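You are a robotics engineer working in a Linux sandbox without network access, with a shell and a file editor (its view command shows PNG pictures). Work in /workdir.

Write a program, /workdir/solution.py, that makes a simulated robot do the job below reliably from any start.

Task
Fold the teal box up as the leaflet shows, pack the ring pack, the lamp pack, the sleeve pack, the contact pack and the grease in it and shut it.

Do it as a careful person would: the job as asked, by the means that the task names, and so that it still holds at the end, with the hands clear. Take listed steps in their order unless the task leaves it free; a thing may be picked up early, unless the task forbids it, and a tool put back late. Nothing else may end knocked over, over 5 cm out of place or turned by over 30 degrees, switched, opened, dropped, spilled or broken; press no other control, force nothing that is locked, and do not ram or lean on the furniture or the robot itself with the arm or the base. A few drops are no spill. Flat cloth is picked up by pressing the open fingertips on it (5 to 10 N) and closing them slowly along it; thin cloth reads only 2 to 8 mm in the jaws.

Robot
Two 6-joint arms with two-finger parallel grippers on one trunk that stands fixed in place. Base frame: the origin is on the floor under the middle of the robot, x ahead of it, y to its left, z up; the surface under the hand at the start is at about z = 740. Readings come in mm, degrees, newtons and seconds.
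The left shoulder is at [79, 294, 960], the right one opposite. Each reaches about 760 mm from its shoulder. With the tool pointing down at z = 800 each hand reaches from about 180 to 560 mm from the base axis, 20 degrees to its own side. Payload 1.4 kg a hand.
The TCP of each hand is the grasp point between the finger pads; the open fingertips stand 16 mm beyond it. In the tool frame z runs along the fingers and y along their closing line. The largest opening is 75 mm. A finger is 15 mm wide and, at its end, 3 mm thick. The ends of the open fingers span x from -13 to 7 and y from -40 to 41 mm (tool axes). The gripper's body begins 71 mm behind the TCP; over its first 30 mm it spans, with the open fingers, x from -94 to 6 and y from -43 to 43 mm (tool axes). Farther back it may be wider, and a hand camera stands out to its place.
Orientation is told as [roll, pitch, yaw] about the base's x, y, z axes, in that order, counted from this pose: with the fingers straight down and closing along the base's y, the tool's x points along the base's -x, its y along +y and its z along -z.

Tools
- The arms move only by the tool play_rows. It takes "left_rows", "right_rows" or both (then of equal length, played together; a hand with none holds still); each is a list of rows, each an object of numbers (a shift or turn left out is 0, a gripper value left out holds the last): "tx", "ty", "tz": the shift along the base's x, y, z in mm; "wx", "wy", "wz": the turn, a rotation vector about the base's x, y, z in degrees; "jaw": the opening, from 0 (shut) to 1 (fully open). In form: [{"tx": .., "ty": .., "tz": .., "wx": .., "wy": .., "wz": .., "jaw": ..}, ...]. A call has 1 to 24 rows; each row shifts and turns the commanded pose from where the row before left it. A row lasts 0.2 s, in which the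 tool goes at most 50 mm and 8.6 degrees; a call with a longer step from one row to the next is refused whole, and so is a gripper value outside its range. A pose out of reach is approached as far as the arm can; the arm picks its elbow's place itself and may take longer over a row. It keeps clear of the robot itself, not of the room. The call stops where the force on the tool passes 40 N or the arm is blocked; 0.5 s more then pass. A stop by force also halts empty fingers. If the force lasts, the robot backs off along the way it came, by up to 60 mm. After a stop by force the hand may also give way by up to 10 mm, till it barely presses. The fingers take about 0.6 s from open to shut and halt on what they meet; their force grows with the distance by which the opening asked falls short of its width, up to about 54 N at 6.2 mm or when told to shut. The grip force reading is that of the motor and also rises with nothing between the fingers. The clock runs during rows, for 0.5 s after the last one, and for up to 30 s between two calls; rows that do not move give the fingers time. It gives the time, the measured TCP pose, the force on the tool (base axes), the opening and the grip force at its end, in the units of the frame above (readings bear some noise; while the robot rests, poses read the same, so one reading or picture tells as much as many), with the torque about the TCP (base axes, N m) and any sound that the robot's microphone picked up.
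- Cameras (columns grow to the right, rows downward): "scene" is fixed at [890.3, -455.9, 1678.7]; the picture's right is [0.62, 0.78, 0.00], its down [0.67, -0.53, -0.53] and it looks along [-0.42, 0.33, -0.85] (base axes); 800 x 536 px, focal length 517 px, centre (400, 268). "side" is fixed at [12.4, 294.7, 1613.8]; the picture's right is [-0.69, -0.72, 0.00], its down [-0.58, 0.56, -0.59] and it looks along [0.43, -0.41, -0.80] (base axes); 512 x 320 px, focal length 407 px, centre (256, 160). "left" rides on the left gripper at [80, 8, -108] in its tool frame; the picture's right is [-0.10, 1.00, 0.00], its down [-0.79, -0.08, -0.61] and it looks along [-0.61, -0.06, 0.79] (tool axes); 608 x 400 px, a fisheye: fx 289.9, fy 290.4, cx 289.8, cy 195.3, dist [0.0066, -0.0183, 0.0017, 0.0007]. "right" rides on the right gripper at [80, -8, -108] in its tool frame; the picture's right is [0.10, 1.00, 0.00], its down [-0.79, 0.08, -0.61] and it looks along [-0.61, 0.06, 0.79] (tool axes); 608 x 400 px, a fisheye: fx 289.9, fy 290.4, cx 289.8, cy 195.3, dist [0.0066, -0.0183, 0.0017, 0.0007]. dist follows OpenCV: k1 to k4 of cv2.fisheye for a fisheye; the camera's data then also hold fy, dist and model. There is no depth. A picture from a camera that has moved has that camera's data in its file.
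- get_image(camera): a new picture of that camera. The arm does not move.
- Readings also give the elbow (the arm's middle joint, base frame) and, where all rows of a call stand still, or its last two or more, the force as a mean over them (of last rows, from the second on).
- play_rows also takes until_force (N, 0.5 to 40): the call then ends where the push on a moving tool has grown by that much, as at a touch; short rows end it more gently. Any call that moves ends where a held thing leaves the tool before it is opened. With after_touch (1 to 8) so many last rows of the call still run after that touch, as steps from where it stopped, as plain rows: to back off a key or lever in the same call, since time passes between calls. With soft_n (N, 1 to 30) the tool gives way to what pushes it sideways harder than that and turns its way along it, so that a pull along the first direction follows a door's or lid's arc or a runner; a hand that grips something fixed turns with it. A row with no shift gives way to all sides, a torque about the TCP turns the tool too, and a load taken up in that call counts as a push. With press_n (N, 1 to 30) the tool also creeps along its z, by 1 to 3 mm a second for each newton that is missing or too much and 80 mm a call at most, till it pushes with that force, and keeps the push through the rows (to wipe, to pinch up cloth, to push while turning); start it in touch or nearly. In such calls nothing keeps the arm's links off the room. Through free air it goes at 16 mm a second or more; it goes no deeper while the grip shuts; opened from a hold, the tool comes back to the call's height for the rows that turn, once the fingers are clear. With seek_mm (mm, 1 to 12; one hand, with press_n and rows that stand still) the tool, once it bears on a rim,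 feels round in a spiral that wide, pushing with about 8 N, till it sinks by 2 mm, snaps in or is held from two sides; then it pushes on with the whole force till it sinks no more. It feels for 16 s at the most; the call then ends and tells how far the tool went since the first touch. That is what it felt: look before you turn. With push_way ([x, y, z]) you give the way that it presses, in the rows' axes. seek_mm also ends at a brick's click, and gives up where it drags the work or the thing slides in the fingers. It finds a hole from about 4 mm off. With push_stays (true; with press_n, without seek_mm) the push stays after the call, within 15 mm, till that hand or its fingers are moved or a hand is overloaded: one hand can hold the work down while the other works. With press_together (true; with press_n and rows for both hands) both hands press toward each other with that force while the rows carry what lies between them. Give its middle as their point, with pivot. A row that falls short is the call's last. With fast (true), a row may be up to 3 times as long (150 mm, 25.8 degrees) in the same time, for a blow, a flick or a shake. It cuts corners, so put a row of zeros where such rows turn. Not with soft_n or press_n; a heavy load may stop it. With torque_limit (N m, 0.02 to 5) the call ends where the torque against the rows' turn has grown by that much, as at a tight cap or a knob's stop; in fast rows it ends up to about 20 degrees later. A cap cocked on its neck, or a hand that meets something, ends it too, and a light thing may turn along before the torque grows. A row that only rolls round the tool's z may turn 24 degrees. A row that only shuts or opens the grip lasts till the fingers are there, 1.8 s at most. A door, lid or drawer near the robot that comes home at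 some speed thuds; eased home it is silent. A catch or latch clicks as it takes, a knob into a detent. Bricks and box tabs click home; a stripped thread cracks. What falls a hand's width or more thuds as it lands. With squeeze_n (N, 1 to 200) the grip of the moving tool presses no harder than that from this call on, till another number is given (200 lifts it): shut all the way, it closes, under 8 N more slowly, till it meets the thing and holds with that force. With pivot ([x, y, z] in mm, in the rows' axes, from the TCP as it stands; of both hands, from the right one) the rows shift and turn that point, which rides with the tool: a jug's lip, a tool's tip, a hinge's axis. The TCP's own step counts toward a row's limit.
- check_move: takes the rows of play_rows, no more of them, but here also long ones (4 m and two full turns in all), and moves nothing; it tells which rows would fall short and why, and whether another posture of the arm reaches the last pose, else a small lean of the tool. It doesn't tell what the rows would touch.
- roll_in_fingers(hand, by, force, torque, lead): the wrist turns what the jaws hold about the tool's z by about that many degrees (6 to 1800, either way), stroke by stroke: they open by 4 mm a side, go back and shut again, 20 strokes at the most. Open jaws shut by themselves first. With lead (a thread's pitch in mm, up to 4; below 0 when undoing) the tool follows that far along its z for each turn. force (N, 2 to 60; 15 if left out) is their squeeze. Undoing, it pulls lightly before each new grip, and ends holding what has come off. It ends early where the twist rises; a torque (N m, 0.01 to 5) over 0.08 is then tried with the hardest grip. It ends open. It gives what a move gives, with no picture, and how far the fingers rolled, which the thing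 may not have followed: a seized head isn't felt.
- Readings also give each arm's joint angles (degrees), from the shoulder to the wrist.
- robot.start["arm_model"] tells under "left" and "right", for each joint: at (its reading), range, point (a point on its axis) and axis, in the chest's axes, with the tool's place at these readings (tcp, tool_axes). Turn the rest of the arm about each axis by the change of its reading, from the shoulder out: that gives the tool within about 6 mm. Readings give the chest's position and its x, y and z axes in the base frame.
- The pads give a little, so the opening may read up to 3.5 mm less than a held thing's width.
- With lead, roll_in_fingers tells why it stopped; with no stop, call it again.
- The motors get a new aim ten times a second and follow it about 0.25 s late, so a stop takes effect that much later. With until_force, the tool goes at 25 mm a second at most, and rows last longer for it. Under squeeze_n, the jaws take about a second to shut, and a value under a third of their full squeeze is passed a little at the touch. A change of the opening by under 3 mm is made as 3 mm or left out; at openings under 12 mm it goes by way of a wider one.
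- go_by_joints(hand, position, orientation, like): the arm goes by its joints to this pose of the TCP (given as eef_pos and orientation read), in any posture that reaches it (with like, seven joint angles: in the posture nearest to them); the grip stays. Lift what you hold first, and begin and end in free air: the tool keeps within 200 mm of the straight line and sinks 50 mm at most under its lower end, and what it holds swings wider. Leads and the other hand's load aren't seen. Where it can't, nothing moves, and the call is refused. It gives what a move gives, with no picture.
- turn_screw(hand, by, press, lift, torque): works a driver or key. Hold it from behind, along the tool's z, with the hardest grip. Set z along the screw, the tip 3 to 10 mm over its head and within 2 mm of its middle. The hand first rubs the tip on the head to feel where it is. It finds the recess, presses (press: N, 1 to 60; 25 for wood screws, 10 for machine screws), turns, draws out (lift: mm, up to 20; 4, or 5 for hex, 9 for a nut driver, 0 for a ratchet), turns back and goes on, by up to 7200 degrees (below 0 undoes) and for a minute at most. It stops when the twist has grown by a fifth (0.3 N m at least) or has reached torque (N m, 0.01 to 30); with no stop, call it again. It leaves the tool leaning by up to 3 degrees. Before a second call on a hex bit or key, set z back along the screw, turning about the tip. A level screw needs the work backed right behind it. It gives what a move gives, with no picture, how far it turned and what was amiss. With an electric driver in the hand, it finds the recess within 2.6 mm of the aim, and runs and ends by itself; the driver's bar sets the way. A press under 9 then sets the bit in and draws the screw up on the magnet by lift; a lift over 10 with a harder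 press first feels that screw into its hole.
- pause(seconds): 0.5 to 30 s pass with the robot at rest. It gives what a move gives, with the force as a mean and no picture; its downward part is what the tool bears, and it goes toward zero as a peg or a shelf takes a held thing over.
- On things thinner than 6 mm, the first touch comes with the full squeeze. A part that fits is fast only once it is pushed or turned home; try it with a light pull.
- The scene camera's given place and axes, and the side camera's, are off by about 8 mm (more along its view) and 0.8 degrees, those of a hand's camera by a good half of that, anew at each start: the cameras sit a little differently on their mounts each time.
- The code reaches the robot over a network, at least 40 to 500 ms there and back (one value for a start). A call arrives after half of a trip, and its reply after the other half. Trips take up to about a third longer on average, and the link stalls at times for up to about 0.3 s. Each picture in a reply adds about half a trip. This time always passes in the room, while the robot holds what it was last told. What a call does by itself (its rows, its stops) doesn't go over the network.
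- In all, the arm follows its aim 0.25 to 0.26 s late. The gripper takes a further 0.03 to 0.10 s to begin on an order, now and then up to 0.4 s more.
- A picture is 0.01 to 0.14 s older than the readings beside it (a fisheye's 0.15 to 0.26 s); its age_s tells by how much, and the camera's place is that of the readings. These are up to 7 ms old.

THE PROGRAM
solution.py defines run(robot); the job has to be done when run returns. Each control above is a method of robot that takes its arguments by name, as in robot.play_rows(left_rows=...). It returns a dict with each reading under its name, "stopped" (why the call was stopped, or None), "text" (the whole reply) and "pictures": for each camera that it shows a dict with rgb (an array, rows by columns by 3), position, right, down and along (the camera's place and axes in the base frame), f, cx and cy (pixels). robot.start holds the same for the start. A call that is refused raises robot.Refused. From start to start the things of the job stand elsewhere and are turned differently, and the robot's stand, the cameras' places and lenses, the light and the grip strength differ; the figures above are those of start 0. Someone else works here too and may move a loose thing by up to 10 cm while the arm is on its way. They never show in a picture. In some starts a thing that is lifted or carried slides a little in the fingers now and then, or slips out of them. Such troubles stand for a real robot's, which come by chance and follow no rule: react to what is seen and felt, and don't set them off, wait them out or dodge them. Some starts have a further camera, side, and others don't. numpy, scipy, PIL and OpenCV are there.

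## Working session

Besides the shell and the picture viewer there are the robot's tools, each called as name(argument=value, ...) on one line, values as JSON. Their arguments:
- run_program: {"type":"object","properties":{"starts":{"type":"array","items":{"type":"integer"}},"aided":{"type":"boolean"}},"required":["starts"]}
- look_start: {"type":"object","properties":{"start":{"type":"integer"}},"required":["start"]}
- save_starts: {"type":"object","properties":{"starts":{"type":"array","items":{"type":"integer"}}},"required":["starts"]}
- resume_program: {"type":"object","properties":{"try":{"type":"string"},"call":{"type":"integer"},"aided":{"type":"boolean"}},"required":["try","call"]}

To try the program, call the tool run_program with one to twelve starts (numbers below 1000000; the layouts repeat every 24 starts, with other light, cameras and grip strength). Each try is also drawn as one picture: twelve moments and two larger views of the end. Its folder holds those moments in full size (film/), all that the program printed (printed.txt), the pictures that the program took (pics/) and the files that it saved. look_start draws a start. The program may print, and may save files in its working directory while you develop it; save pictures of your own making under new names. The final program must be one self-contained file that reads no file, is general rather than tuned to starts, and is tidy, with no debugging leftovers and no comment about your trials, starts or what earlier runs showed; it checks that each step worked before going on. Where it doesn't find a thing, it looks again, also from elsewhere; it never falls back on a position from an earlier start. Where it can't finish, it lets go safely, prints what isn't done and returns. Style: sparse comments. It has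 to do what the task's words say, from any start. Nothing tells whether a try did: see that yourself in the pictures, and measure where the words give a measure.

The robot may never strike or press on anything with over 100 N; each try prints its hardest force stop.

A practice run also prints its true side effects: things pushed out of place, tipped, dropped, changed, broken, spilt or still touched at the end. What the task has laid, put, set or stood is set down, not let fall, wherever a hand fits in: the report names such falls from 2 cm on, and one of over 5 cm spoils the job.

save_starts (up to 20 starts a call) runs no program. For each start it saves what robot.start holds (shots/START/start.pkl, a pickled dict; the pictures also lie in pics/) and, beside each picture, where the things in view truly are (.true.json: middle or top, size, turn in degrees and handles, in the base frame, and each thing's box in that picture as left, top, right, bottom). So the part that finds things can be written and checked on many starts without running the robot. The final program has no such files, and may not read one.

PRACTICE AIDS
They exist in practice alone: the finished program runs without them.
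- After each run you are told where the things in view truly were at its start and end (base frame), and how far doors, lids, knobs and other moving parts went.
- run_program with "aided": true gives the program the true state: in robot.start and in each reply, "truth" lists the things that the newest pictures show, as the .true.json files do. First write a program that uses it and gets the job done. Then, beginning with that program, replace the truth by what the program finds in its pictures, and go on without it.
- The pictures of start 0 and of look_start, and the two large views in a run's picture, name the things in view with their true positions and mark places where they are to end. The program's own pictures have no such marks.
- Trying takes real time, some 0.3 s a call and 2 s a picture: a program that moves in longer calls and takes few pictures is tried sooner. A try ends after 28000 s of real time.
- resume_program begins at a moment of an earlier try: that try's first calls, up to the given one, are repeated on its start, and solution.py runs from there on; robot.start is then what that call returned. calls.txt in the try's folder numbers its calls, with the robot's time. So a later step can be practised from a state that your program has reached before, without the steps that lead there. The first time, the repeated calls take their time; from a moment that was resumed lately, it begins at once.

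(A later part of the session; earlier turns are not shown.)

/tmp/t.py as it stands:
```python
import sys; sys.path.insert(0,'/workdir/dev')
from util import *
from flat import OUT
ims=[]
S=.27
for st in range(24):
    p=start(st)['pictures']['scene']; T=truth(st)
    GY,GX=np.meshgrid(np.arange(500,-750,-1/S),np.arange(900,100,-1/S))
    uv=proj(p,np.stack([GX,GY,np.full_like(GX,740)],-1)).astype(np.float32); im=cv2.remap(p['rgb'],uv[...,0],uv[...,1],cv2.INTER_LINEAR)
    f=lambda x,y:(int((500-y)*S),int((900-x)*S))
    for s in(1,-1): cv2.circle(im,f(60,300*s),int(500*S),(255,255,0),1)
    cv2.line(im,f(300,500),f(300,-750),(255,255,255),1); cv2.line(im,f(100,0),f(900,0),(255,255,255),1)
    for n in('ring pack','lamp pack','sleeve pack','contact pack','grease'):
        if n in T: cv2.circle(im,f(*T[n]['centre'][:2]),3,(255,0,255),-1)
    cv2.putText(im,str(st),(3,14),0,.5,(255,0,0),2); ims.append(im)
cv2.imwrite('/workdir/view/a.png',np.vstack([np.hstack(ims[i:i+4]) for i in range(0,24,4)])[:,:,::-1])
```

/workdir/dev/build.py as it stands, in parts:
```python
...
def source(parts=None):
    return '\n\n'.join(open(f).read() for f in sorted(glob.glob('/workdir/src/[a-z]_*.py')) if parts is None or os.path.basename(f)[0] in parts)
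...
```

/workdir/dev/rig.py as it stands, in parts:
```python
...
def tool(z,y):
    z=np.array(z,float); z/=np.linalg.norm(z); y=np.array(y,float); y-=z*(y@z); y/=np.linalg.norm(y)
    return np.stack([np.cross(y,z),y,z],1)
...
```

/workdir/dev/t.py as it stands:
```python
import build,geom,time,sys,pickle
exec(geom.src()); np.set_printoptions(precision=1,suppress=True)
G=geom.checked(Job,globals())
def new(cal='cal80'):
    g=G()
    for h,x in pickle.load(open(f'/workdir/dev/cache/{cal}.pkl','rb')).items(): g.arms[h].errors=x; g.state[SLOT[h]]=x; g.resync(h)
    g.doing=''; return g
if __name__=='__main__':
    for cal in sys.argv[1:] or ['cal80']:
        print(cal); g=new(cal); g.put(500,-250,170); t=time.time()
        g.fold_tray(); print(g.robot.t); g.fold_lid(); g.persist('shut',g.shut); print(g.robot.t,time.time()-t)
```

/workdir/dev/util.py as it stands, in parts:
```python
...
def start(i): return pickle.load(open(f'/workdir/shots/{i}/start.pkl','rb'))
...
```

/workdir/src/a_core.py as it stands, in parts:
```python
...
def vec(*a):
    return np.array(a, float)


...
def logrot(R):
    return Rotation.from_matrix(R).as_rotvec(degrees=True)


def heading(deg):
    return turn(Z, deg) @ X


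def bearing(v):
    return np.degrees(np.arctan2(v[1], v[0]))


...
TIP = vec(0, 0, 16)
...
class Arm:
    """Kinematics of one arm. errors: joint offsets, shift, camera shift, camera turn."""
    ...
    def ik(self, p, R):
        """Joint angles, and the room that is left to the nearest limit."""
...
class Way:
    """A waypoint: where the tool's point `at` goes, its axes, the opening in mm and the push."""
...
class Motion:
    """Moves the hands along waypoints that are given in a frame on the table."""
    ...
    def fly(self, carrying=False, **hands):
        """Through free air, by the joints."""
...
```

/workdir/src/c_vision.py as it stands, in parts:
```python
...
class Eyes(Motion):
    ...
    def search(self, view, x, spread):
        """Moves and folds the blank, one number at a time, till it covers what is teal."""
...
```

View /workdir/view/a.png

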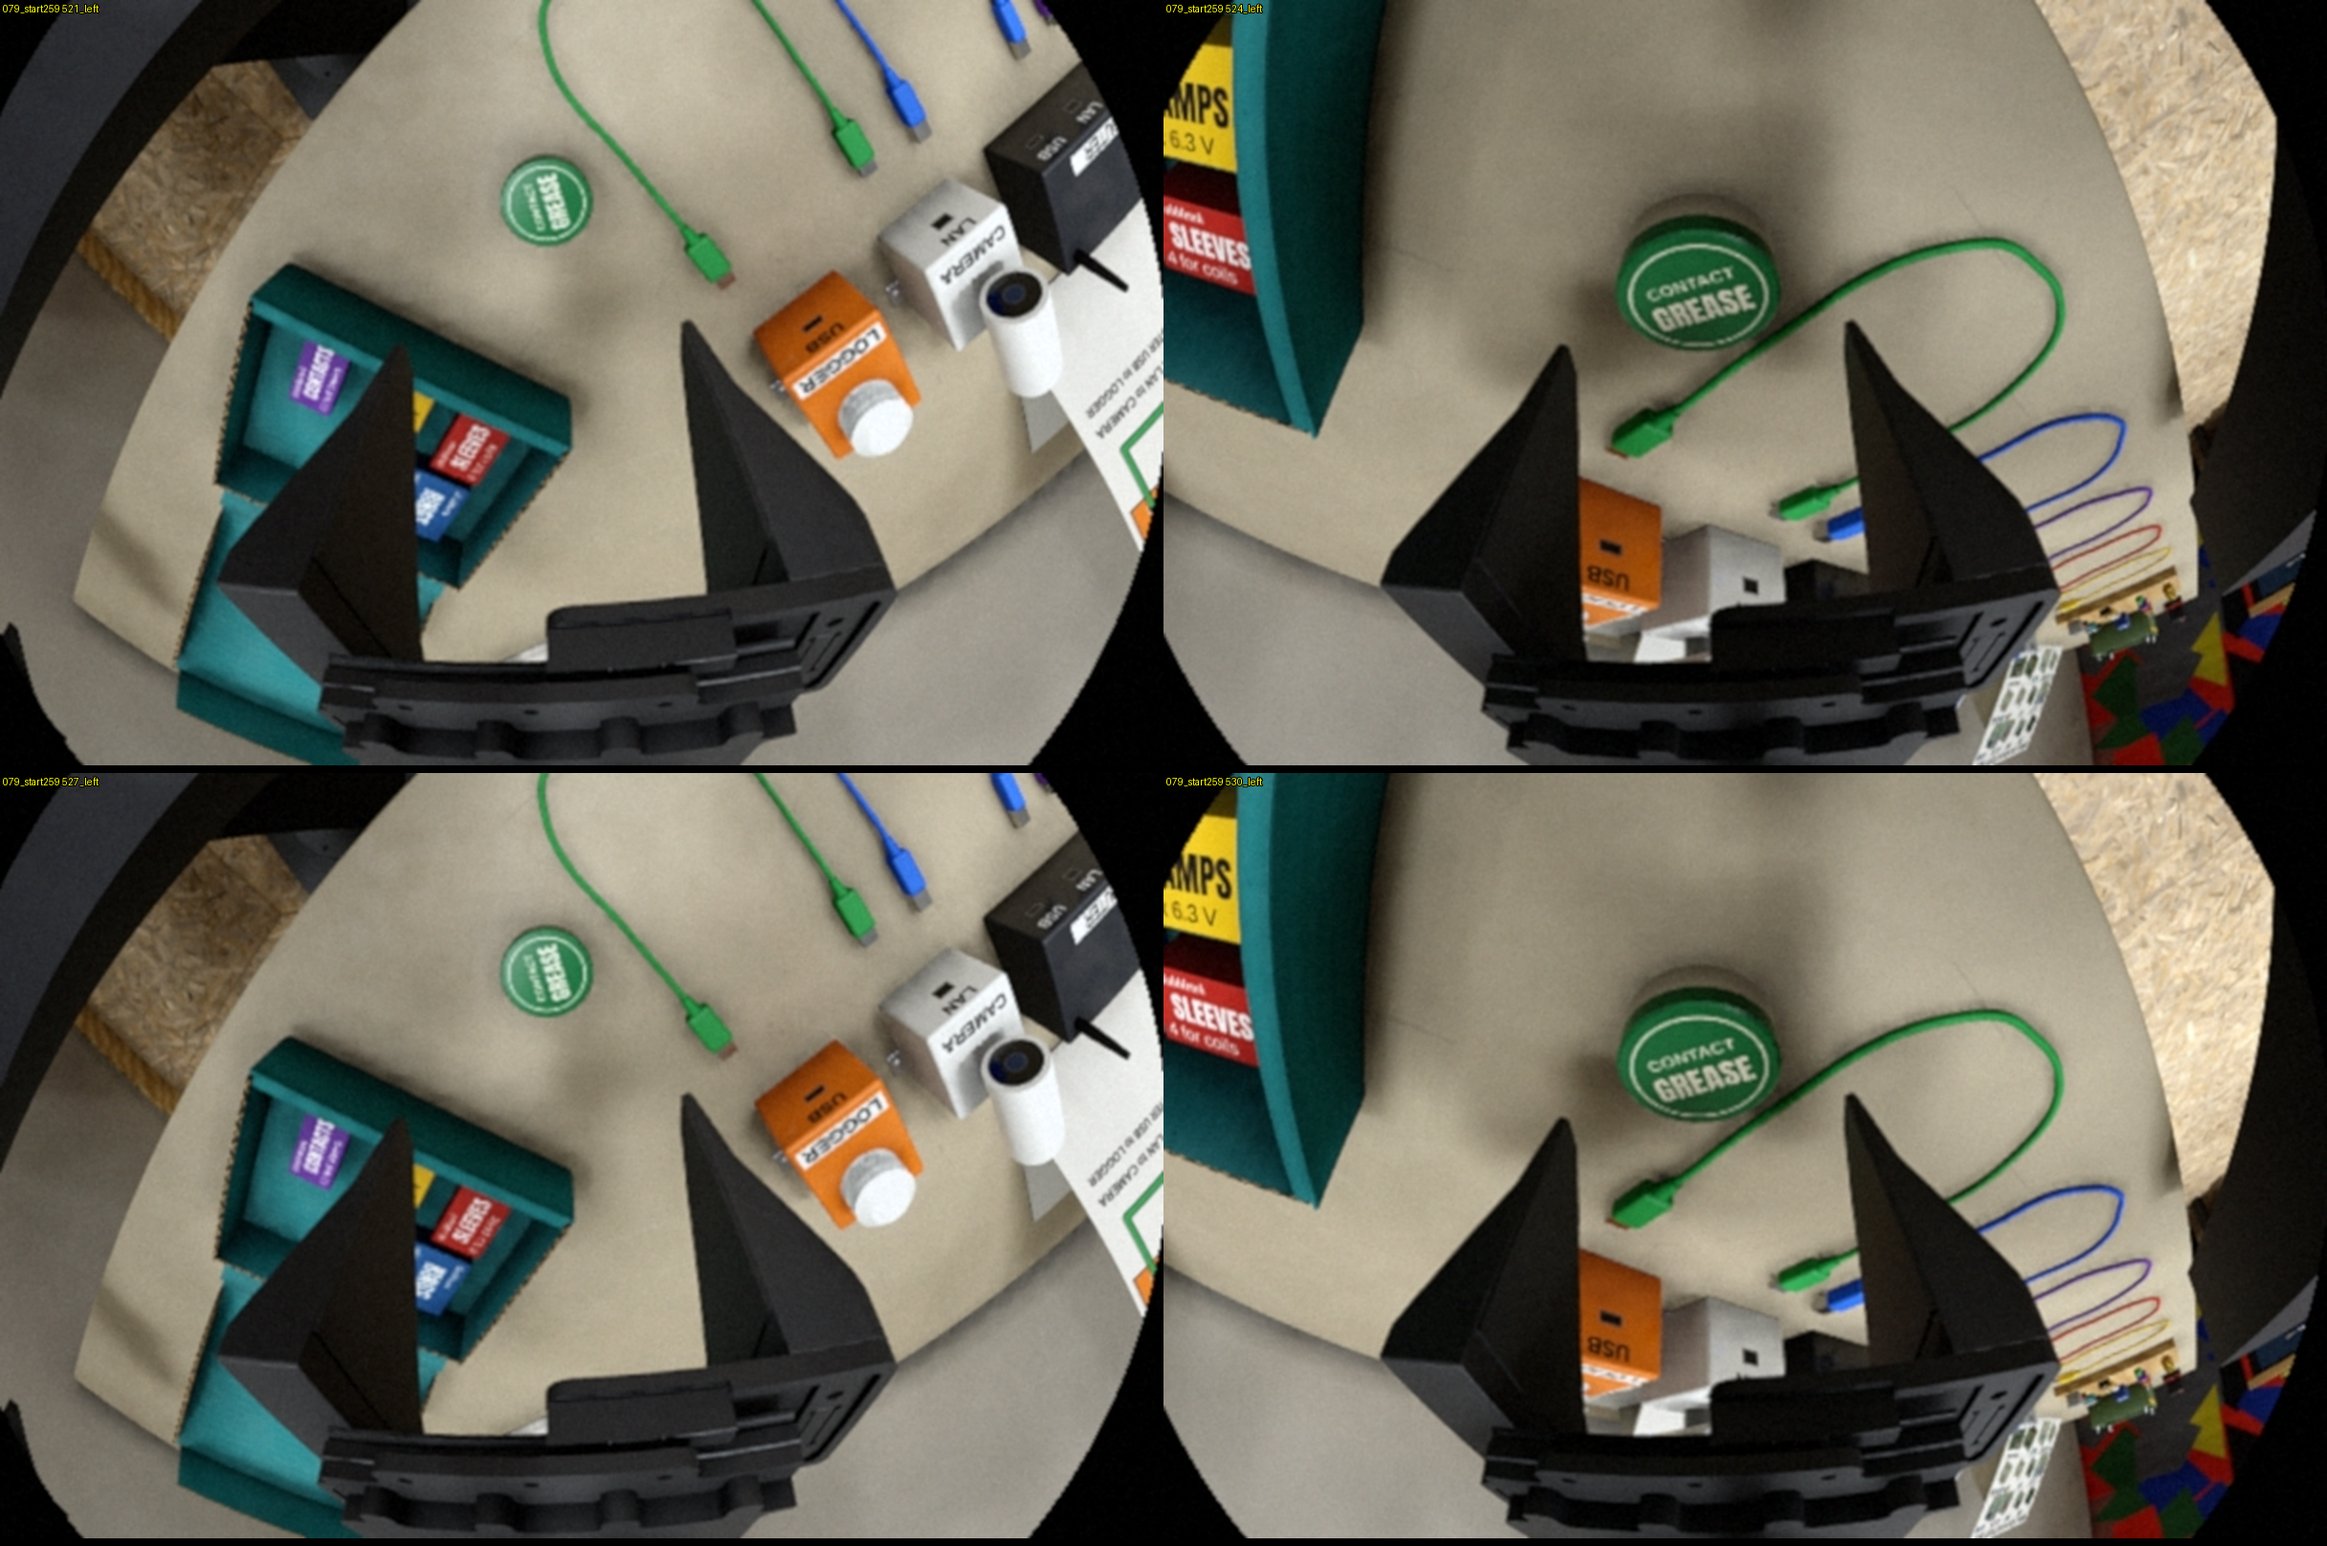

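```bash
cd /workdir; cat dev/s6.py | head -40; cat dev/stub.py | head -40; cat dev/geom.py | head -70
```

```text
# offline: re-chart from a run's survey pictures, plan parking, draw
from t import *; import glob
def load_view(d):
    k=dict(d['pic'],rgb=cv2.imdecode(d['png'],1)); a=None
    if d['hand']: a=Arm(d['hand']); a.q=d['q']
    return View(k,d['hand'],a)
class H(G):
    def find(s,name,views,*a,**k): return True
    def view(s,h): return None
    def take_up(s,name,p): s.w=GOODS[name][1]-1; r=super().take_up(name,p); s.log+=f" {name[:2]}{r and tuple(map(int,r))}"; return r
    def spot_for(s,*a): r=super().spot_for(*a); s.log+=f"->{tuple(map(int,r))}"; s.taken=a[1]; return r
    def opening(s,h): return s.w
if __name__=='__main__':
  ims=[]
  for d in sum((sorted(glob.glob(f'/workdir/runs/{a}')) for a in sys.argv[1:]),[]):
    st=pickle.loads(pickle.load(open(d+'/states.pkl','rb'))[1]); P=[p for p in pickle.load(open(d+'/pics.pkl','rb')) if p['hand'] and p['n']<=st['n']]
    V=[load_view(p) for p in P][-10:]
    g=H(); g.doing=''; g.log=''; g.w=2; g.lim=(1,14,-99); g.state=st['state'].copy(); g.put(*g.state[BOX]); g.goods=st['goods']; g.taken=None
    for h in HANDS: g.arms[h].errors=g.state[SLOT[h]]; g.resync(h)
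    g.park('right'); g.chart(V); was={n:g.corners(n) for n in GOODS}
    try:
        g.clear_bench(); now={n:g.corners(n) for n in GOODS}; g.put(*PACKING); g.angles['front']=90; g.log+='\n   '; g.park('right')
        for n in GOODS: g.pack(n)
    except Trouble as x: print(x)
    print(d[-7:],g.log)
    im=np.zeros((*g.bare.shape,3),np.uint8); im[g.bare]=200; im[g.tall]=(0,0,200)
    if g.taken is not None: im[g.taken&g.bare]=(200,200,120)
    im=cv2.resize(im,None,fx=3,fy=3,interpolation=0)
    for n in GOODS:
        for C,c in ((was,(255,0,0)),(now,(0,150,0))): cv2.polylines(im,[cv2.convexHull((cells(C[n])*3+1).astype(np.int32))],True,c,2)
    im=np.ascontiguousarray(im[::-1,::-1][:,:480]); cv2.putText(im,d[-7:],(5,20),0,.6,(0,255,255)); ims.append(im)
  while len(ims)%3: ims.append(ims[0]*0)
  cv2.imwrite('/workdir/view/a.png',np.vstack([np.hstack(ims[i:i+3]) for i in range(0,len(ims),3)]))
import sys; sys.path.insert(0,'/workdir/dev')
import build; exec(build.source('af'))
G=build.logged(Folder,globals())
def bring(g,goal,yaw):
    for i in range(3):
        g.true_frame(); d,a=g.offset(goal,yaw)
        if np.linalg.norm(d)<15 and abs(a)<4: break
        g.drag({'left':vec(70,-170,3),'right':vec(-50,130,3)},d,a)
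    g.park('left')
def swing(g,*goals):
    for x,y,yaw in goals:
        g.true_frame(); a=bearing(g.axes[:,0])%360
        P=(vec(-20,-120,3),vec(30,130,3)) if a<185 else (vec(-70,-100,3),vec(60,130,3))
        g.drag(dict(zip(HANDS,P)),*g.offset((x,y),yaw))
"""offline clearance check: fake robot + point models"""
import numpy as np, build
from scipy.spatial import cKDTree
ns={}; exec(build.source('a'),ns); Arm=ns['Arm']; turn=ns['turn']; X,Y,Z=np.eye(3); from flat import OUT
from scipy.spatial.transform import Rotation as Rot
def boxpts(lo,hi,d=10):
    g=np.stack(np.meshgrid(*[np.linspace(a,b,max(2,int((b-a)/d)+2)) for a,b in zip(lo,hi)]),-1).reshape(-1,3)
    return g[((g==lo)|(g==hi)).any(1)]
def cyl(a,b,r,d=12):
    u=(b-a)/np.linalg.norm(b-a); v=np.cross(u,[.3,.5,.81]); v/=np.linalg.norm(v); w=np.cross(u,v); t=np.linspace(0,2*np.pi,int(6.3*r/d)+3)
    ring=np.outer(np.cos(t),v)+np.outer(np.sin(t),w)
    return np.concatenate([c+ring*r for c in np.linspace(a,b,int(np.linalg.norm(b-a)/d)+2)]+[c+ring*r/2 for c in (a,b)])
FIN=np.array([(x,y,z) for z in np.linspace(16,-71,16) for x in np.linspace(-np.interp(-z,(-16,31,44,52),(8,45,62,92)),7,int(3+(16-z)/8)) for y in (0,min(26,(16-z)*.36))])
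BODY=np.concatenate([boxpts((-94,-43,-101),(6,43,-71)),cyl(np.array([-44,0,-101.]),np.array([-44,0,-200.]),31),boxpts((60,-26,-130),(102,26,-90)),cyl(np.array([-15,0,-140.]),np.array([80,0,-112.]),8)])
def hand(arm,q,jaw,fingers=True,body=True):
    p,R,P,A=arm.chain(q); o=[]
    if fingers: o+=[(FIN*[1,s,1]+Y*s*(jaw/2+2))@R.T+p for s in(1,-1)]
    if body:
        w=A[4]*-arm.sign; o+=[BODY@R.T+p,cyl(P[4],P[4]+w*95,31),cyl(P[3]-A[3]*35,P[3]+A[3]*35,32),cyl(P[3],P[4]+w*60,25),cyl(P[3],P[2],28,20)]
    return np.concatenate(o)
PAN={ # parent, hinge point, outward, polygon
'base':(None,None,None,[(-100,-85),(100,-85),(100,85),(-100,85)]),
'F':('base',(0,-86.8),(0,-1),[(-102,-87),(102,-87),(102,-139),(-102,-139)]),'T':('F',(0,-139.7),(0,-1),[(-98,-140),(98,-140),(98,-146),(-98,-146)]),
'I':('T',(0,-146.5),(0,-1),[(-98,-147),(98,-147),(96,-199),(-96,-199)]),'B':('base',(0,86.4),(0,1),[(-102,87),(102,87),(102,139),(-102,139)]),
'Lid':('B',(0,139.2),(0,1),[(-97,140),(97,140),(97,303),(-97,303)]),'Flap':('Lid',(0,303),(0,1),[(-92,303),(92,303),(81,350),(-81,350)])}
for n,s in(('R',1),('L',-1)):
    PAN[n]=('base',(101.5*s,0),(s,0),[(101.5*s,-84),(155*s,-84),(155*s,84),(101.5*s,84)])
    PAN[n+'w']=('Lid',(97.1*s,0),(s,0),[(97*s,146),(122*s,162),(143*s,198),(143*s,281),(97*s,297)])
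    for e,t in(('Fe',-1),('Be',1)): PAN[n+e]=(n,(0,83*t),(0,t),[(105*s,83*t),(105*s,143.5*t),(143*s,143.5*t),(153.5*s,123*t),(153.5*s,83*t)])
def fill(poly):
    import cv2; P=np.array(poly,np.float32); g=np.stack(np.meshgrid(np.arange(P[:,0].min(),P[:,0].max(),6),np.arange(P[:,1].min(),P[:,1].max(),6)),-1).reshape(-1,2)
    g=[p for p in g if cv2.pointPolygonTest(P,tuple(map(float,p)),False)>0]+[p for a,b in zip(P,np.roll(P,1,0)) for p in np.linspace(a,b,int(np.linalg.norm(a-b)/4)+2)]
    return np.c_[np.array(g),np.full(len(g),1.5)]
PTS={n:fill(v[3]) for n,v in PAN.items()}
def panels(ang):
    out={}
    for n in PAN:
        P=PTS[n]; m=n
        while PAN[m][0]:
            par,h,u,_=PAN[m]; h=np.array([*h,1.5]); P=(P-h)@turn(np.cross([*u,0],Z),ang.get(m,0)).T+h; m=par
        out[n]=P
    return out
class Fake:
    def __init__(s):
        s.arms={h:Arm(h) for h in('left','right')}; s.pose={'left':(np.array([330,200,980.]),ns['tool'](0)),'right':(np.array([320,-200,970.]),ns['tool'](0))}; s.jaw={h:75 for h in s.arms}; s.t=0; s.start=s.reply(); s.trace=[]
    def reply(s):
        r=dict(stopped=None,text='',time=s.t)
        for h,(p,R) in s.pose.items(): r.update({h+'_eef_pos':p,h+'_orientation':Rot.from_matrix(R@ns['tool'](0).T).as_euler('xyz',degrees=True),h+'_opening':s.jaw[h],h+'_finger_force':0,h+'_ft_force':np.zeros(3)})
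        return r
    def pause(s,seconds): s.t+=seconds; s.trace=[]; return s.reply()
    def play_rows(s,**k):
        s.trace=[]; n=len(k.get('left_rows') or k.get('right_rows')); s.t+=n*.2+.9
        for i in range(n):
            for h in s.arms:
                if h+'_rows' in k:
                    r=k[h+'_rows'][i]; v=np.array([r.get(a,0) for a in('tx','ty','tz','wx','wy','wz')],float); p,R=s.pose[h]
                    assert np.linalg.norm(v[:3])<=50 and np.linalg.norm(v[3:])<=8.6,v
                    s.pose[h]=p+v[:3],ns['rotvec'](v[3:])@R; s.jaw[h]=r.get('jaw',s.jaw[h]/75)*75
            s.trace.append((dict(s.pose),dict(s.jaw)))
        return s.reply()
def checked(Base,N):
    """prints per step: least ik room, hand-hand gap, gap of hand bodies to the raised panels"""
    import sys
    class G(Base):
        loud=False
        def __init__(s): super().__init__(Fake()); s.worst={}; s.edge=(-.21,275); s.crk=0
        def where(s):
            f=sys._getframe(2)
            while f.f_code.co_name in build.SKIP: f=f.f_back
            return f.f_code.co_name,f
```

```bash
cd /workdir; cat > solution.py <<'EOF'
import sys,pickle; sys.path.insert(0,'/workdir/dev')
import build; exec(build.source('a'))
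def run(robot):
    sys.stdout=open('out.txt','w',buffering=1)
    m=Motion(robot)
    m.fly(right=[Way(vec(300,-420,190),tool(0),at=TIP)],left=[Way(vec(400,100,110),tool(0),at=TIP)])
    arm=m.arms['left']; out=[]
    def chk(p,R):
        p0,R0=arm.aim; w=logrot(R@R0.T); d=p+Z*80-p0
        r=robot.check_move(left_rows=[dict(zip(("tx","ty","tz","wx","wy","wz"),[*map(float,d),*map(float,w)])),dict(tz=-80.)])
        return r
    for x in (400,230): r=chk(vec(x,0,763),tool(0)); print({k:v for k,v in r.items() if k!='pictures'})
    import os; no=int(re.search(r'start(\d+)',os.getcwd()).group(1))
    for y in {255:(-60,0),15:(60,140),8:(220,)}[no]:
      for body in range(-135,136,30):
        for pitch in (-7,7,21,35):
            R=tool(body,pitch,body); lo,hi=170,420; why=''
            if arm.ik(vec(hi,y,747)-R@TIP,R)[1]<-12 and arm.ik(vec(330,y,747)-R@TIP,R)[1]<-12: continue
            for _ in range(6):
                x=(lo+hi)/2; t=chk(vec(x,y,747)-R@TIP,R)['text']
                if "robot's body" in t: lo=x; why=t
                else: hi=x
            out.append((y,body,pitch,hi,why))
    pickle.dump(out,open('body.pkl','wb'))
EOF
```

```text
(no output)
```

run_program(starts=[255,15,8], aided=true)

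```text
start 255: the program ran to its end; ended at 68 s after 381 calls; force stops 0; side effects: none; picture: runs/080_start255/film.png
truly, at the start (base frame, mm): teal box middle [499.0, -259.0, 741.0], turned -180.0 degrees; ring pack middle [597.0, -6.0, 750.0], turned 24.0 degrees; teal box inside top [499.0, -261.0, 743.0], turned -180.0 degrees; lamp pack middle [647.0, 90.0, 751.0], turned 167.0 degrees; sleeve pack middle [483.0, 88.0, 750.0], turned 42.0 degrees; contact pack middle [269.0, 0.0, 749.0], turned 45.0 degrees; grease middle [314.0, 134.0, 750.0], turned 101.0 degrees; teal box right front ear middle [370.0, -147.0, 741.0], turned to -0.0 degrees (shut 90.0, open 0.0); teal box right side middle [371.0, -260.0, 741.0], turned to 0.0 degrees (shut 90.0, open 0.0); green patch plug middle [405.0, 227.0, 745.0], turned -78.0 degrees; green patch lead middle [287.0, 261.0, 743.0]; teal box front wall middle [498.0, -146.0, 741.0], turned to -0.0 degrees (shut 90.0, open 0.0); teal box wall top middle [498.0, -116.0, 741.0], turned to -0.0 degrees (shut 90.0, open 0.0); teal box inner wall middle [498.0, -86.0, 741.0], turned to -0.0 degrees (shut 90.0, open 0.0); teal box right back ear middle [372.0, -373.0, 741.0], turned to 0.0 degrees (shut 90.0, open 0.0); green patch plug middle [382.0, 339.0, 745.0], turned -78.0 degrees
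truly, at the end (base frame, mm): teal box middle [499.0, -259.0, 741.0], turned -180.0 degrees; ring pack middle [597.0, -6.0, 750.0], turned 24.0 degrees; teal box inside top [499.0, -261.0, 743.0], turned -180.0 degrees; lamp pack middle [647.0, 90.0, 751.0], turned 167.0 degrees; sleeve pack middle [483.0, 88.0, 750.0], turned 42.0 degrees; contact pack middle [269.0, 0.0, 749.0], turned 45.0 degrees; grease middle [314.0, 134.0, 750.0], turned 101.0 degrees; green patch plug middle [405.0, 227.0, 745.0], turned -78.0 degrees; teal box right back ear middle [372.0, -373.0, 741.0], turned to 0.0 degrees (shut 90.0, open 0.0); teal box right lid wing middle [383.0, -485.0, 741.0], turned to 0.0 degrees (shut 90.0, open 0.0); green patch lead middle [287.0, 261.0, 743.0]; teal box inner wall middle [498.0, -86.0, 741.0], turned to -0.0 degrees (shut 90.0, open 0.0); green patch plug middle [382.0, 339.0, 745.0], turned -78.0 degrees; teal box wall top middle [498.0, -116.0, 741.0], turned to -0.0 degrees (shut 90.0, open 0.0); teal box right side middle [371.0, -260.0, 741.0], turned to 0.0 degrees (shut 90.0, open 0.0); teal box right front ear middle [370.0, -147.0, 741.0], turned to -0.0 degrees (shut 90.0, open 0.0)
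truly, parts that move: teal box right front ear turns from 90 (shut) to 0 (open) degrees: -0 at the start, -0 to -0 on the way, -0 at the end; teal box right side turns from 90 (shut) to 0 (open) degrees: 0 at the start, 0 to 0 on the way, 0 at the end; teal box front wall turns from 90 (shut) to 0 (open) degrees: -0 at the start, -0 to -0 on the way, -0 at the end; teal box wall top turns from 90 (shut) to 0 (open) degrees: -0 at the start, -0 to -0 on the way, -0 at the end; teal box inner wall turns from 90 (shut) to 0 (open) degrees: -0 at the start, -0 to -0 on the way, -0 at the end; teal box right back ear turns from 90 (shut) to 0 (open) degrees: 0 at the start, 0 to 0 on the way, 0 at the end; teal box right lid wing turns from 90 (shut) to 0 (open) degrees: 0 at the start, 0 to 0 on the way, 0 at the end

start 15: the program ran to its end; ended at 96 s after 399 calls; force stops 0; side effects: none; picture: runs/080_start15/film.png
truly, at the start (base frame, mm): teal box middle [499.0, -259.0, 741.0], turned -180.0 degrees; ring pack middle [597.0, -6.0, 750.0], turned 24.0 degrees; teal box inside top [499.0, -261.0, 743.0], turned -180.0 degrees; lamp pack middle [647.0, 90.0, 751.0], turned 167.0 degrees; sleeve pack middle [483.0, 88.0, 750.0], turned 42.0 degrees; contact pack middle [269.0, 0.0, 749.0], turned 45.0 degrees; grease middle [314.0, 134.0, 750.0], turned 101.0 degrees; teal box right front ear middle [370.0, -147.0, 741.0], turned to -0.0 degrees (shut 90.0, open 0.0); teal box right side middle [371.0, -260.0, 741.0], turned to 0.0 degrees (shut 90.0, open 0.0); green patch plug middle [405.0, 227.0, 745.0], turned -78.0 degrees; teal box front wall middle [498.0, -146.0, 741.0], turned to -0.0 degrees (shut 90.0, open 0.0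); green patch lead middle [287.0, 261.0, 743.0]; teal box wall top middle [498.0, -116.0, 741.0], turned to -0.0 degrees (shut 90.0, open 0.0); teal box inner wall middle [498.0, -86.0, 741.0], turned to -0.0 degrees (shut 90.0, open 0.0); teal box right back ear middle [372.0, -373.0, 741.0], turned to 0.0 degrees (shut 90.0, open 0.0); green patch plug middle [382.0, 339.0, 745.0], turned -78.0 degrees
truly, at the end (base frame, mm): teal box middle [499.0, -259.0, 741.0], turned -180.0 degrees; ring pack middle [597.0, -6.0, 750.0], turned 24.0 degrees; teal box inside top [499.0, -261.0, 743.0], turned -180.0 degrees; lamp pack middle [647.0, 90.0, 751.0], turned 167.0 degrees; sleeve pack middle [483.0, 88.0, 750.0], turned 42.0 degrees; contact pack middle [269.0, 0.0, 749.0], turned 45.0 degrees; grease middle [314.0, 134.0, 750.0], turned 101.0 degrees; green patch plug middle [405.0, 227.0, 745.0], turned -78.0 degrees; teal box right back ear middle [372.0, -373.0, 741.0], turned to 0.0 degrees (shut 90.0, open 0.0); teal box right lid wing middle [383.0, -485.0, 741.0], turned to 0.0 degrees (shut 90.0, open 0.0); green patch lead middle [287.0, 261.0, 743.0]; teal box inner wall middle [498.0, -86.0, 741.0], turned to -0.0 degrees (shut 90.0, open 0.0); green patch plug middle [382.0, 339.0, 745.0], turned -78.0 degrees; teal box right side middle [371.0, -260.0, 741.0], turned to 0.0 degrees (shut 90.0, open 0.0); teal box wall top middle [498.0, -116.0, 741.0], turned to -0.0 degrees (shut 90.0, open 0.0); teal box right front ear middle [370.0, -147.0, 741.0], turned to -0.0 degrees (shut 90.0, open 0.0)
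truly, parts that move: teal box right front ear turns from 90 (shut) to 0 (open) degrees: -0 at the start, -0 to -0 on the way, -0 at the end; teal box right side turns from 90 (shut) to 0 (open) degrees: 0 at the start, 0 to 0 on the way, 0 at the end; teal box front wall turns from 90 (shut) to 0 (open) degrees: -0 at the start, -0 to -0 on the way, -0 at the end; teal box wall top turns from 90 (shut) to 0 (open) degrees: -0 at the start, -0 to -0 on the way, -0 at the end; teal box inner wall turns from 90 (shut) to 0 (open) degrees: -0 at the start, -0 to -0 on the way, -0 at the end; teal box right back ear turns from 90 (shut) to 0 (open) degrees: 0 at the start, 0 to 0 on the way, 0 at the end; teal box right lid wing turns from 90 (shut) to 0 (open) degrees: 0 at the start, 0 to 0 on the way, 0 at the end

start 8: the program ran to its end; ended at 39 s after 207 calls; force stops 0; side effects: none; picture: runs/080_start8/film.png
truly, at the start (base frame, mm): teal box middle [505.0, 21.0, 741.0], turned 161.0 degrees; ring pack middle [612.0, 309.0, 750.0], turned -54.0 degrees; teal box inside top [505.0, 19.0, 743.0], turned 161.0 degrees; lamp pack middle [536.0, 373.0, 751.0], turned -38.0 degrees; sleeve pack middle [393.0, 244.0, 750.0], turned -137.0 degrees; contact pack middle [462.0, 310.0, 749.0], turned 155.0 degrees; grease middle [301.0, 219.0, 750.0], turned -89.0 degrees; teal box right back ear middle [347.0, -43.0, 741.0], turned to 0.0 degrees (shut 90.0, open 0.0); teal box right side middle [384.0, 63.0, 741.0], turned to 0.0 degrees (shut 90.0, open 0.0); teal box right lid wing middle [320.0, -152.0, 741.0], turned to 0.0 degrees (shut 90.0, open 0.0); teal box right front ear middle [422.0, 169.0, 741.0], turned to -0.0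 degrees (shut 90.0, open 0.0); teal box back wall middle [468.0, -86.0, 741.0], turned to -0.0 degrees (shut 90.0, open 0.0); green patch lead middle [287.0, 473.0, 743.0]; green patch plug middle [405.0, 439.0, 745.0], turned -78.0 degrees; teal box lid middle [432.0, -188.0, 741.0], turned to 0.0 degrees (shut 90.0, open 0.0); teal box front wall middle [543.0, 128.0, 741.0], turned to -0.0 degrees (shut 90.0, open 0.0)
truly, at the end (base frame, mm): teal box middle [505.0, 21.0, 741.0], turned 161.0 degrees; ring pack middle [612.0, 309.0, 750.0], turned -54.0 degrees; teal box inside top [505.0, 19.0, 743.0], turned 161.0 degrees; lamp pack middle [536.0, 373.0, 751.0], turned -38.0 degrees; sleeve pack middle [393.0, 244.0, 750.0], turned -137.0 degrees; contact pack middle [462.0, 310.0, 749.0], turned 155.0 degrees; grease middle [301.0, 219.0, 750.0], turned -89.0 degrees; teal box right side middle [384.0, 63.0, 741.0], turned to 0.0 degrees (shut 90.0, open 0.0); teal box right front ear middle [422.0, 169.0, 741.0], turned to -0.0 degrees (shut 90.0, open 0.0); teal box right back ear middle [347.0, -43.0, 741.0], turned to 0.0 degrees (shut 90.0, open 0.0); teal box front wall middle [543.0, 128.0, 741.0], turned to -0.0 degrees (shut 90.0, open 0.0); teal box wall top middle [552.0, 156.0, 741.0], turned to -0.0 degrees (shut 90.0, open 0.0); teal box inner wall middle [562.0, 184.0, 741.0], turned to -0.0 degrees (shut 90.0, open 0.0); teal box back wall middle [468.0, -86.0, 741.0], turned to -0.0 degrees (shut 90.0, open 0.0); teal box lid flap middle [398.0, -286.0, 741.0], turned to 0.0 degrees (shut 90.0, open 0.0); teal box left side middle [626.0, -21.0, 741.0], turned to 0.0 degrees (shut 90.0, open 0.0)
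truly, parts that move: teal box right back ear turns from 90 (shut) to 0 (open) degrees: 0 at the start, 0 to 0 on the way, 0 at the end; teal box right side turns from 90 (shut) to 0 (open) degrees: 0 at the start, 0 to 0 on the way, 0 at the end; teal box right lid wing turns from 90 (shut) to 0 (open) degrees: 0 at the start, 0 to 0 on the way, 0 at the end; teal box right front ear turns from 90 (shut) to 0 (open) degrees: -0 at the start, -0 to -0 on the way, -0 at the end; teal box back wall turns from 90 (shut) to 0 (open) degrees: -0 at the start, -0 to -0 on the way, -0 at the end; teal box lid turns from 90 (shut) to 0 (open) degrees: 0 at the start, 0 to 0 on the way, 0 at the end; teal box front wall turns from 90 (shut) to 0 (open) degrees: -0 at the start, -0 to -0 on the way, -0 at the end; teal box wall top turns from 90 (shut) to 0 (open) degrees: -0 at the start, -0 to -0 on the way, -0 at the end
```

```bash
cd /workdir; cat runs/080_start255/out.txt | cut -c1-900; cat > dev/b1.py <<'EOF'
import build,pickle,glob; exec(build.source('a'))
arm=Arm('left')
D=sum((pickle.load(open(f,'rb')) for f in sorted(glob.glob('/workdir/runs/080_*/body.pkl'))),[])
def parts(p,R):
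    x,_,z=R.T; wrist=p-166.3*z-44*x; out=heading(bearing(wrist-arm.base)); pitch=np.arctan2(-z[2],z@out)
    J=wrist-arm.base-74*(out*np.cos(pitch)-Z*np.sin(pitch))-20*out
    return vec(p[0]+R[0]@[80,0,-108]-190,p[0]+R[0]@[-94,0,-90]-165,wrist[0]-180,J[0]+20*out[0]-132,p[0])
for y in sorted({d[0] for d in D}):
    print('y',y)
    for body in range(-135,136,30):
        o=f'{body:5d}'
        for _,_,pitch,x,why in [d for d in D if d[:2]==(y,body)]:
            R=tool(body,pitch,body); P=parts(vec(x,y,747)-R@TIP,R); o+=f' | {pitch:2d}: {x:3.0f} m{P[:4].min():4.0f}({P[:4].argmin()})'
        print(o)
EOF
cd dev; python3 b1.py
```

```text
{'stopped': None, 'text': 'every row is in reach', 'every row is in reach': '', 'truth': [{'name': 'teal box', 'centre': [499.0, -259.0, 741.0], 'size': [203.0, 173.0, 3.0], 'yaw': -180.0, 'tilt': 0, 'foot_top_z': [740.0, 743.0]}, {'name': 'ring pack', 'centre': [597.0, -6.0, 750.0], 'size': [66.0, 48.0, 20.0], 'yaw': 24.0, 'tilt': 0, 'foot_top_z': [740.0, 760.0]}, {'name': 'teal box inside', 'top': [499.0, -261.0, 743.0], 'size': [176.0, 136.0], 'yaw': -180.0}, {'name': 'lamp pack', 'centre': [647.0, 90.0, 751.0], 'size': [66.0, 40.0, 22.0], 'yaw': 167.0, 'tilt': 0, 'foot_top_z': [740.0, 762.0]}, {'name': 'sleeve pack', 'centre': [483.0, 88.0, 750.0], 'size': [60.0, 36.0, 20.0], 'yaw': 42.0, 'tilt': 0, 'foot_top_z': [740.0, 760.0]}, {'name': 'contact pack', 'centre': [269.0, 0.0, 749.0], 'size': [64.0, 32.0, 18.0], 'yaw': 45.0, 'tilt': 0, 'foot_top_z': [740.0, 758.0]}, {'name': 'grease'
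{'stopped': None, 'text': 'every row is in reach', 'every row is in reach': '', 'truth': [{'name': 'teal box', 'centre': [499.0, -259.0, 741.0], 'size': [203.0, 173.0, 3.0], 'yaw': -180.0, 'tilt': 0, 'foot_top_z': [740.0, 743.0]}, {'name': 'ring pack', 'centre': [597.0, -6.0, 750.0], 'size': [66.0, 48.0, 20.0], 'yaw': 24.0, 'tilt': 0, 'foot_top_z': [740.0, 760.0]}, {'name': 'teal box inside', 'top': [499.0, -261.0, 743.0], 'size': [176.0, 136.0], 'yaw': -180.0}, {'name': 'lamp pack', 'centre': [647.0, 90.0, 751.0], 'size': [66.0, 40.0, 22.0], 'yaw': 167.0, 'tilt': 0, 'foot_top_z': [740.0, 762.0]}, {'name': 'sleeve pack', 'centre': [483.0, 88.0, 750.0], 'size': [60.0, 36.0, 20.0], 'yaw': 42.0, 'tilt': 0, 'foot_top_z': [740.0, 760.0]}, {'name': 'contact pack', 'centre': [269.0, 0.0, 749.0], 'size': [64.0, 32.0, 18.0], 'yaw': 45.0, 'tilt': 0, 'foot_top_z': [740.0, 758.0]}, {'name': 'grease'
y -60
 -135 | -7: 283 m  43(1) |  7: 268 m  46(1) | 21: 252 m  52(1) | 35: 232 m  56(1)
 -105 | -7: 252 m  46(3) |  7: 248 m  48(3) | 21: 240 m  45(3) | 35: 232 m  41(3)
  -75 | -7: 225 m  18(0) |  7: 232 m  18(0) | 21: 236 m  16(0) | 35: 240 m  10(3)
  -45 | -7: 209 m -26(0) |  7: 236 m -20(0) | 21: 268 m  -7(0) | 35: 279 m  -7(0)
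  -15 | -7: 182 m -70(0) |  7: 264 m -18(0) | 21: 307 m   2(0) | 35: 322 m   0(0)
   15 | -7: 182 m -70(0) |  7: 264 m -18(0) | 21: 311 m   6(0) | 35: 326 m   4(0)
   45 | -7: 209 m -26(0) |  7: 236 m -20(0) | 21: 283 m   9(0) | 35: 193 m -93(0)
   75 | -7: 174 m -33(0) |  7: 174 m -41(0) | 21: 174 m -47(0)
  105
  135
y 0
 -135 | -7: 283 m  43(1) |  7: 268 m  46(1) | 21: 252 m  52(1) | 35: 232 m  56(1)
 -105 | -7: 252 m  46(3) |  7: 248 m  47(3) | 21: 240 m  44(3) | 35: 232 m  41(3)
  -75 | -7: 225 m  18(0) |  7: 232 m  18(0) | 21: 236 m  16(0) | 35: 240 m   7(3)
  -45 | -7: 209 m -26(0) |  7: 236 m -20(0) | 21: 268 m  -7(0) | 35: 279 m  -7(0)
  -15 | -7: 182 m -70(0) |  7: 264 m -18(0) | 21: 307 m   2(0) | 35: 322 m   0(0)
   15 | -7: 182 m -70(0) |  7: 264 m -18(0) | 21: 311 m   6(0) | 35: 326 m   4(0)
   45 | -7: 209 m -26(0) |  7: 236 m -20(0) | 21: 283 m   9(0) | 35: 197 m -89(0)
   75 | -7: 174 m -33(0) |  7: 174 m -41(0) | 21: 174 m -47(0) | 35: 174 m -51(0)
  105
  135
y 60
 -135 | -7: 283 m  43(1) |  7: 268 m  46(1) | 21: 252 m  52(1) | 35: 236 m  60(1)
 -105 | -7: 252 m  46(3) |  7: 248 m  47(3) | 21: 240 m  44(3) | 35: 236 m  46(3)
  -75 | -7: 225 m  18(0) |  7: 232 m  18(0) | 21: 236 m  16(0) | 35: 240 m   4(3)
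  -45 | -7: 209 m -26(0) |  7: 236 m -20(0) | 21: 268 m  -7(0) | 35: 279 m  -7(0)
  -15 | -7: 182 m -70(0) |  7: 264 m -18(0) | 21: 307 m   2(0) | 35: 326 m   4(0)
   15 | -7: 182 m -70(0) |  7: 264 m -18(0) | 21: 311 m   6(0) | 35: 326 m   4(0)
   45 | -7: 209 m -26(0) |  7: 236 m -20(0) | 21: 283 m   9(0) | 35: 295 m   8(0)
   75 | -7: 193 m -13(0) |  7: 178 m -37(0) | 21: 174 m -47(0) | 35: 174 m -51(0)
  105
  135
y 140
 -135 | -7: 283 m  43(1) |  7: 268 m  46(1) | 21: 252 m  52(1) | 35: 236 m  60(1)
 -105 | -7: 252 m  46(3) |  7: 248 m  47(3) | 21: 240 m  46(3) | 35: 236 m  53(3)
  -75 | -7: 225 m  18(0) |  7: 232 m  18(0) | 21: 236 m  16(0) | 35: 240 m   2(3)
  -45 | -7: 209 m -26(0) |  7: 236 m -20(0) | 21: 268 m  -7(0) | 35: 283 m  -3(0)
  -15 | -7: 186 m -66(0) |  7: 264 m -18(0) | 21: 307 m   2(0) | 35: 326 m   4(0)
   15 | -7: 186 m -66(0) |  7: 264 m -18(0) | 21: 311 m   6(0) | 35: 326 m   4(0)
   45 | -7: 209 m -26(0) |  7: 236 m -20(0) | 21: 283 m   9(0) | 35: 295 m   8(0)
   75 | -7: 225 m  18(0) |  7: 232 m  18(0) | 21: 178 m -43(0) | 35: 174 m -51(0)
  105 | -7: 174 m -41(3) |  7: 174 m -19(3)
  135
y 220
 -135 | -7: 283 m  43(1) |  7: 268 m  46(1) | 21: 236 m  36(1)
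 -105 | -7: 252 m  46(3) |  7: 248 m  49(3) | 21: 240 m  54(3) | 35: 232 m  63(1)
  -75 | -7: 225 m  18(0) |  7: 232 m  18(0) | 21: 236 m  16(0) | 35: 240 m  14(3)
  -45 | -7: 209 m -26(0) |  7: 236 m -20(0) | 21: 268 m  -7(0) | 35: 279 m  -7(0)
  -15 | -7: 190 m -63(0) |  7: 268 m -14(0) | 21: 307 m   2(0) | 35: 326 m   4(0)
   15 | -7: 186 m -66(0) |  7: 268 m -14(0) | 21: 311 m   6(0) | 35: 330 m   8(0)
   45 | -7: 209 m -26(0) |  7: 236 m -20(0) | 21: 283 m   9(0) | 35: 295 m   8(0)
   75 | -7: 225 m  18(0) |  7: 232 m  18(0) | 21: 236 m  16(0) | 35: 186 m -40(0)
  105 | -7: 252 m  40(3) |  7: 182 m -10(3) | 21: 174 m  -4(1)
  135
```

```bash
cd /workdir; cat > dev/b1.py <<'EOF'
import build,pickle,glob; exec(build.source('a'))
arm=Arm('left')
D=sum((pickle.load(open(f,'rb')) for f in sorted(glob.glob('/workdir/runs/080_*/body.pkl'))),[])
P=np.array([(x,y,-58) for x in (-92,5) for y in (-63,63)])
for y in (0,140):
    print('y',y)
    for body in range(-135,136,30):
        o=f'{body:5d}'
        for _,_,pitch,x,why in [d for d in D if d[:2]==(y,body)]:
            R=tool(body,pitch,body); p=vec(x,y,747)-R@TIP; Q=P@R.T+p; k=Q[:,0].argmin(); o+=f' | {pitch:2d}: {x:3.0f} fin {Q[k,0]:4.0f} z{Q[k,2]:4.0f} room {arm.ik(p,R)[1]:4.0f}'
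        print(o)
EOF
cd dev; python3 b1.py
```

```text
y 0
 -135 | -7: 283 fin  168 z 809 room   14 |  7: 268 fin  165 z 832 room   15 | 21: 252 fin  166 z 849 room   17 | 35: 232 fin  165 z 860 room   19
 -105 | -7: 252 fin  165 z 809 room   18 |  7: 248 fin  166 z 832 room   21 | 21: 240 fin  164 z 849 room   21 | 35: 232 fin  163 z 860 room   20
  -75 | -7: 225 fin  165 z 821 room    6 |  7: 232 fin  168 z 820 room    6 | 21: 236 fin  167 z 814 room    5 | 35: 240 fin  167 z 805 room    4
  -45 | -7: 209 fin  167 z 821 room   -9 |  7: 236 fin  182 z 820 room   -7 | 21: 268 fin  201 z 814 room   -2 | 35: 279 fin  202 z 805 room   -2
  -15 | -7: 182 fin  169 z 821 room  -23 |  7: 264 fin  234 z 820 room   -6 | 21: 307 fin  260 z 814 room    1 | 35: 322 fin  261 z 805 room    0
   15 | -7: 182 fin  169 z 821 room  -23 |  7: 264 fin  234 z 820 room   -6 | 21: 311 fin  264 z 814 room    2 | 35: 326 fin  265 z 805 room    1
   45 | -7: 209 fin  167 z 821 room   -9 |  7: 236 fin  182 z 820 room   -7 | 21: 283 fin  217 z 814 room    3 | 35: 197 fin  120 z 805 room  -30
   75 | -7: 174 fin  114 z 821 room  -18 |  7: 174 fin  109 z 820 room  -24 | 21: 174 fin  105 z 814 room  -30 | 35: 174 fin  101 z 805 room  -37
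  105
  135
y 140
 -135 | -7: 283 fin  168 z 809 room   14 |  7: 268 fin  165 z 832 room   15 | 21: 252 fin  166 z 849 room   17 | 35: 236 fin  169 z 860 room    6
 -105 | -7: 252 fin  165 z 809 room   18 |  7: 248 fin  166 z 832 room   21 | 21: 240 fin  164 z 849 room   18 | 35: 236 fin  167 z 860 room   14
  -75 | -7: 225 fin  165 z 821 room    6 |  7: 232 fin  168 z 820 room    6 | 21: 236 fin  167 z 814 room    5 | 35: 240 fin  167 z 805 room    1
  -45 | -7: 209 fin  167 z 821 room   -9 |  7: 236 fin  182 z 820 room   -7 | 21: 268 fin  201 z 814 room   -2 | 35: 283 fin  206 z 805 room   -1
  -15 | -7: 186 fin  173 z 821 room  -22 |  7: 264 fin  234 z 820 room   -6 | 21: 307 fin  260 z 814 room    1 | 35: 326 fin  265 z 805 room    1
   15 | -7: 186 fin  173 z 821 room  -22 |  7: 264 fin  234 z 820 room   -6 | 21: 311 fin  264 z 814 room    2 | 35: 326 fin  265 z 805 room    1
   45 | -7: 209 fin  167 z 821 room   -9 |  7: 236 fin  182 z 820 room   -7 | 21: 283 fin  217 z 814 room    3 | 35: 295 fin  218 z 805 room    3
   75 | -7: 225 fin  165 z 821 room    6 |  7: 232 fin  168 z 820 room    5 | 21: 178 fin  109 z 814 room  -18 | 35: 174 fin  101 z 805 room  -29
  105 | -7: 174 fin   87 z 809 room  -32 |  7: 174 fin   92 z 832 room  -39
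  135
```

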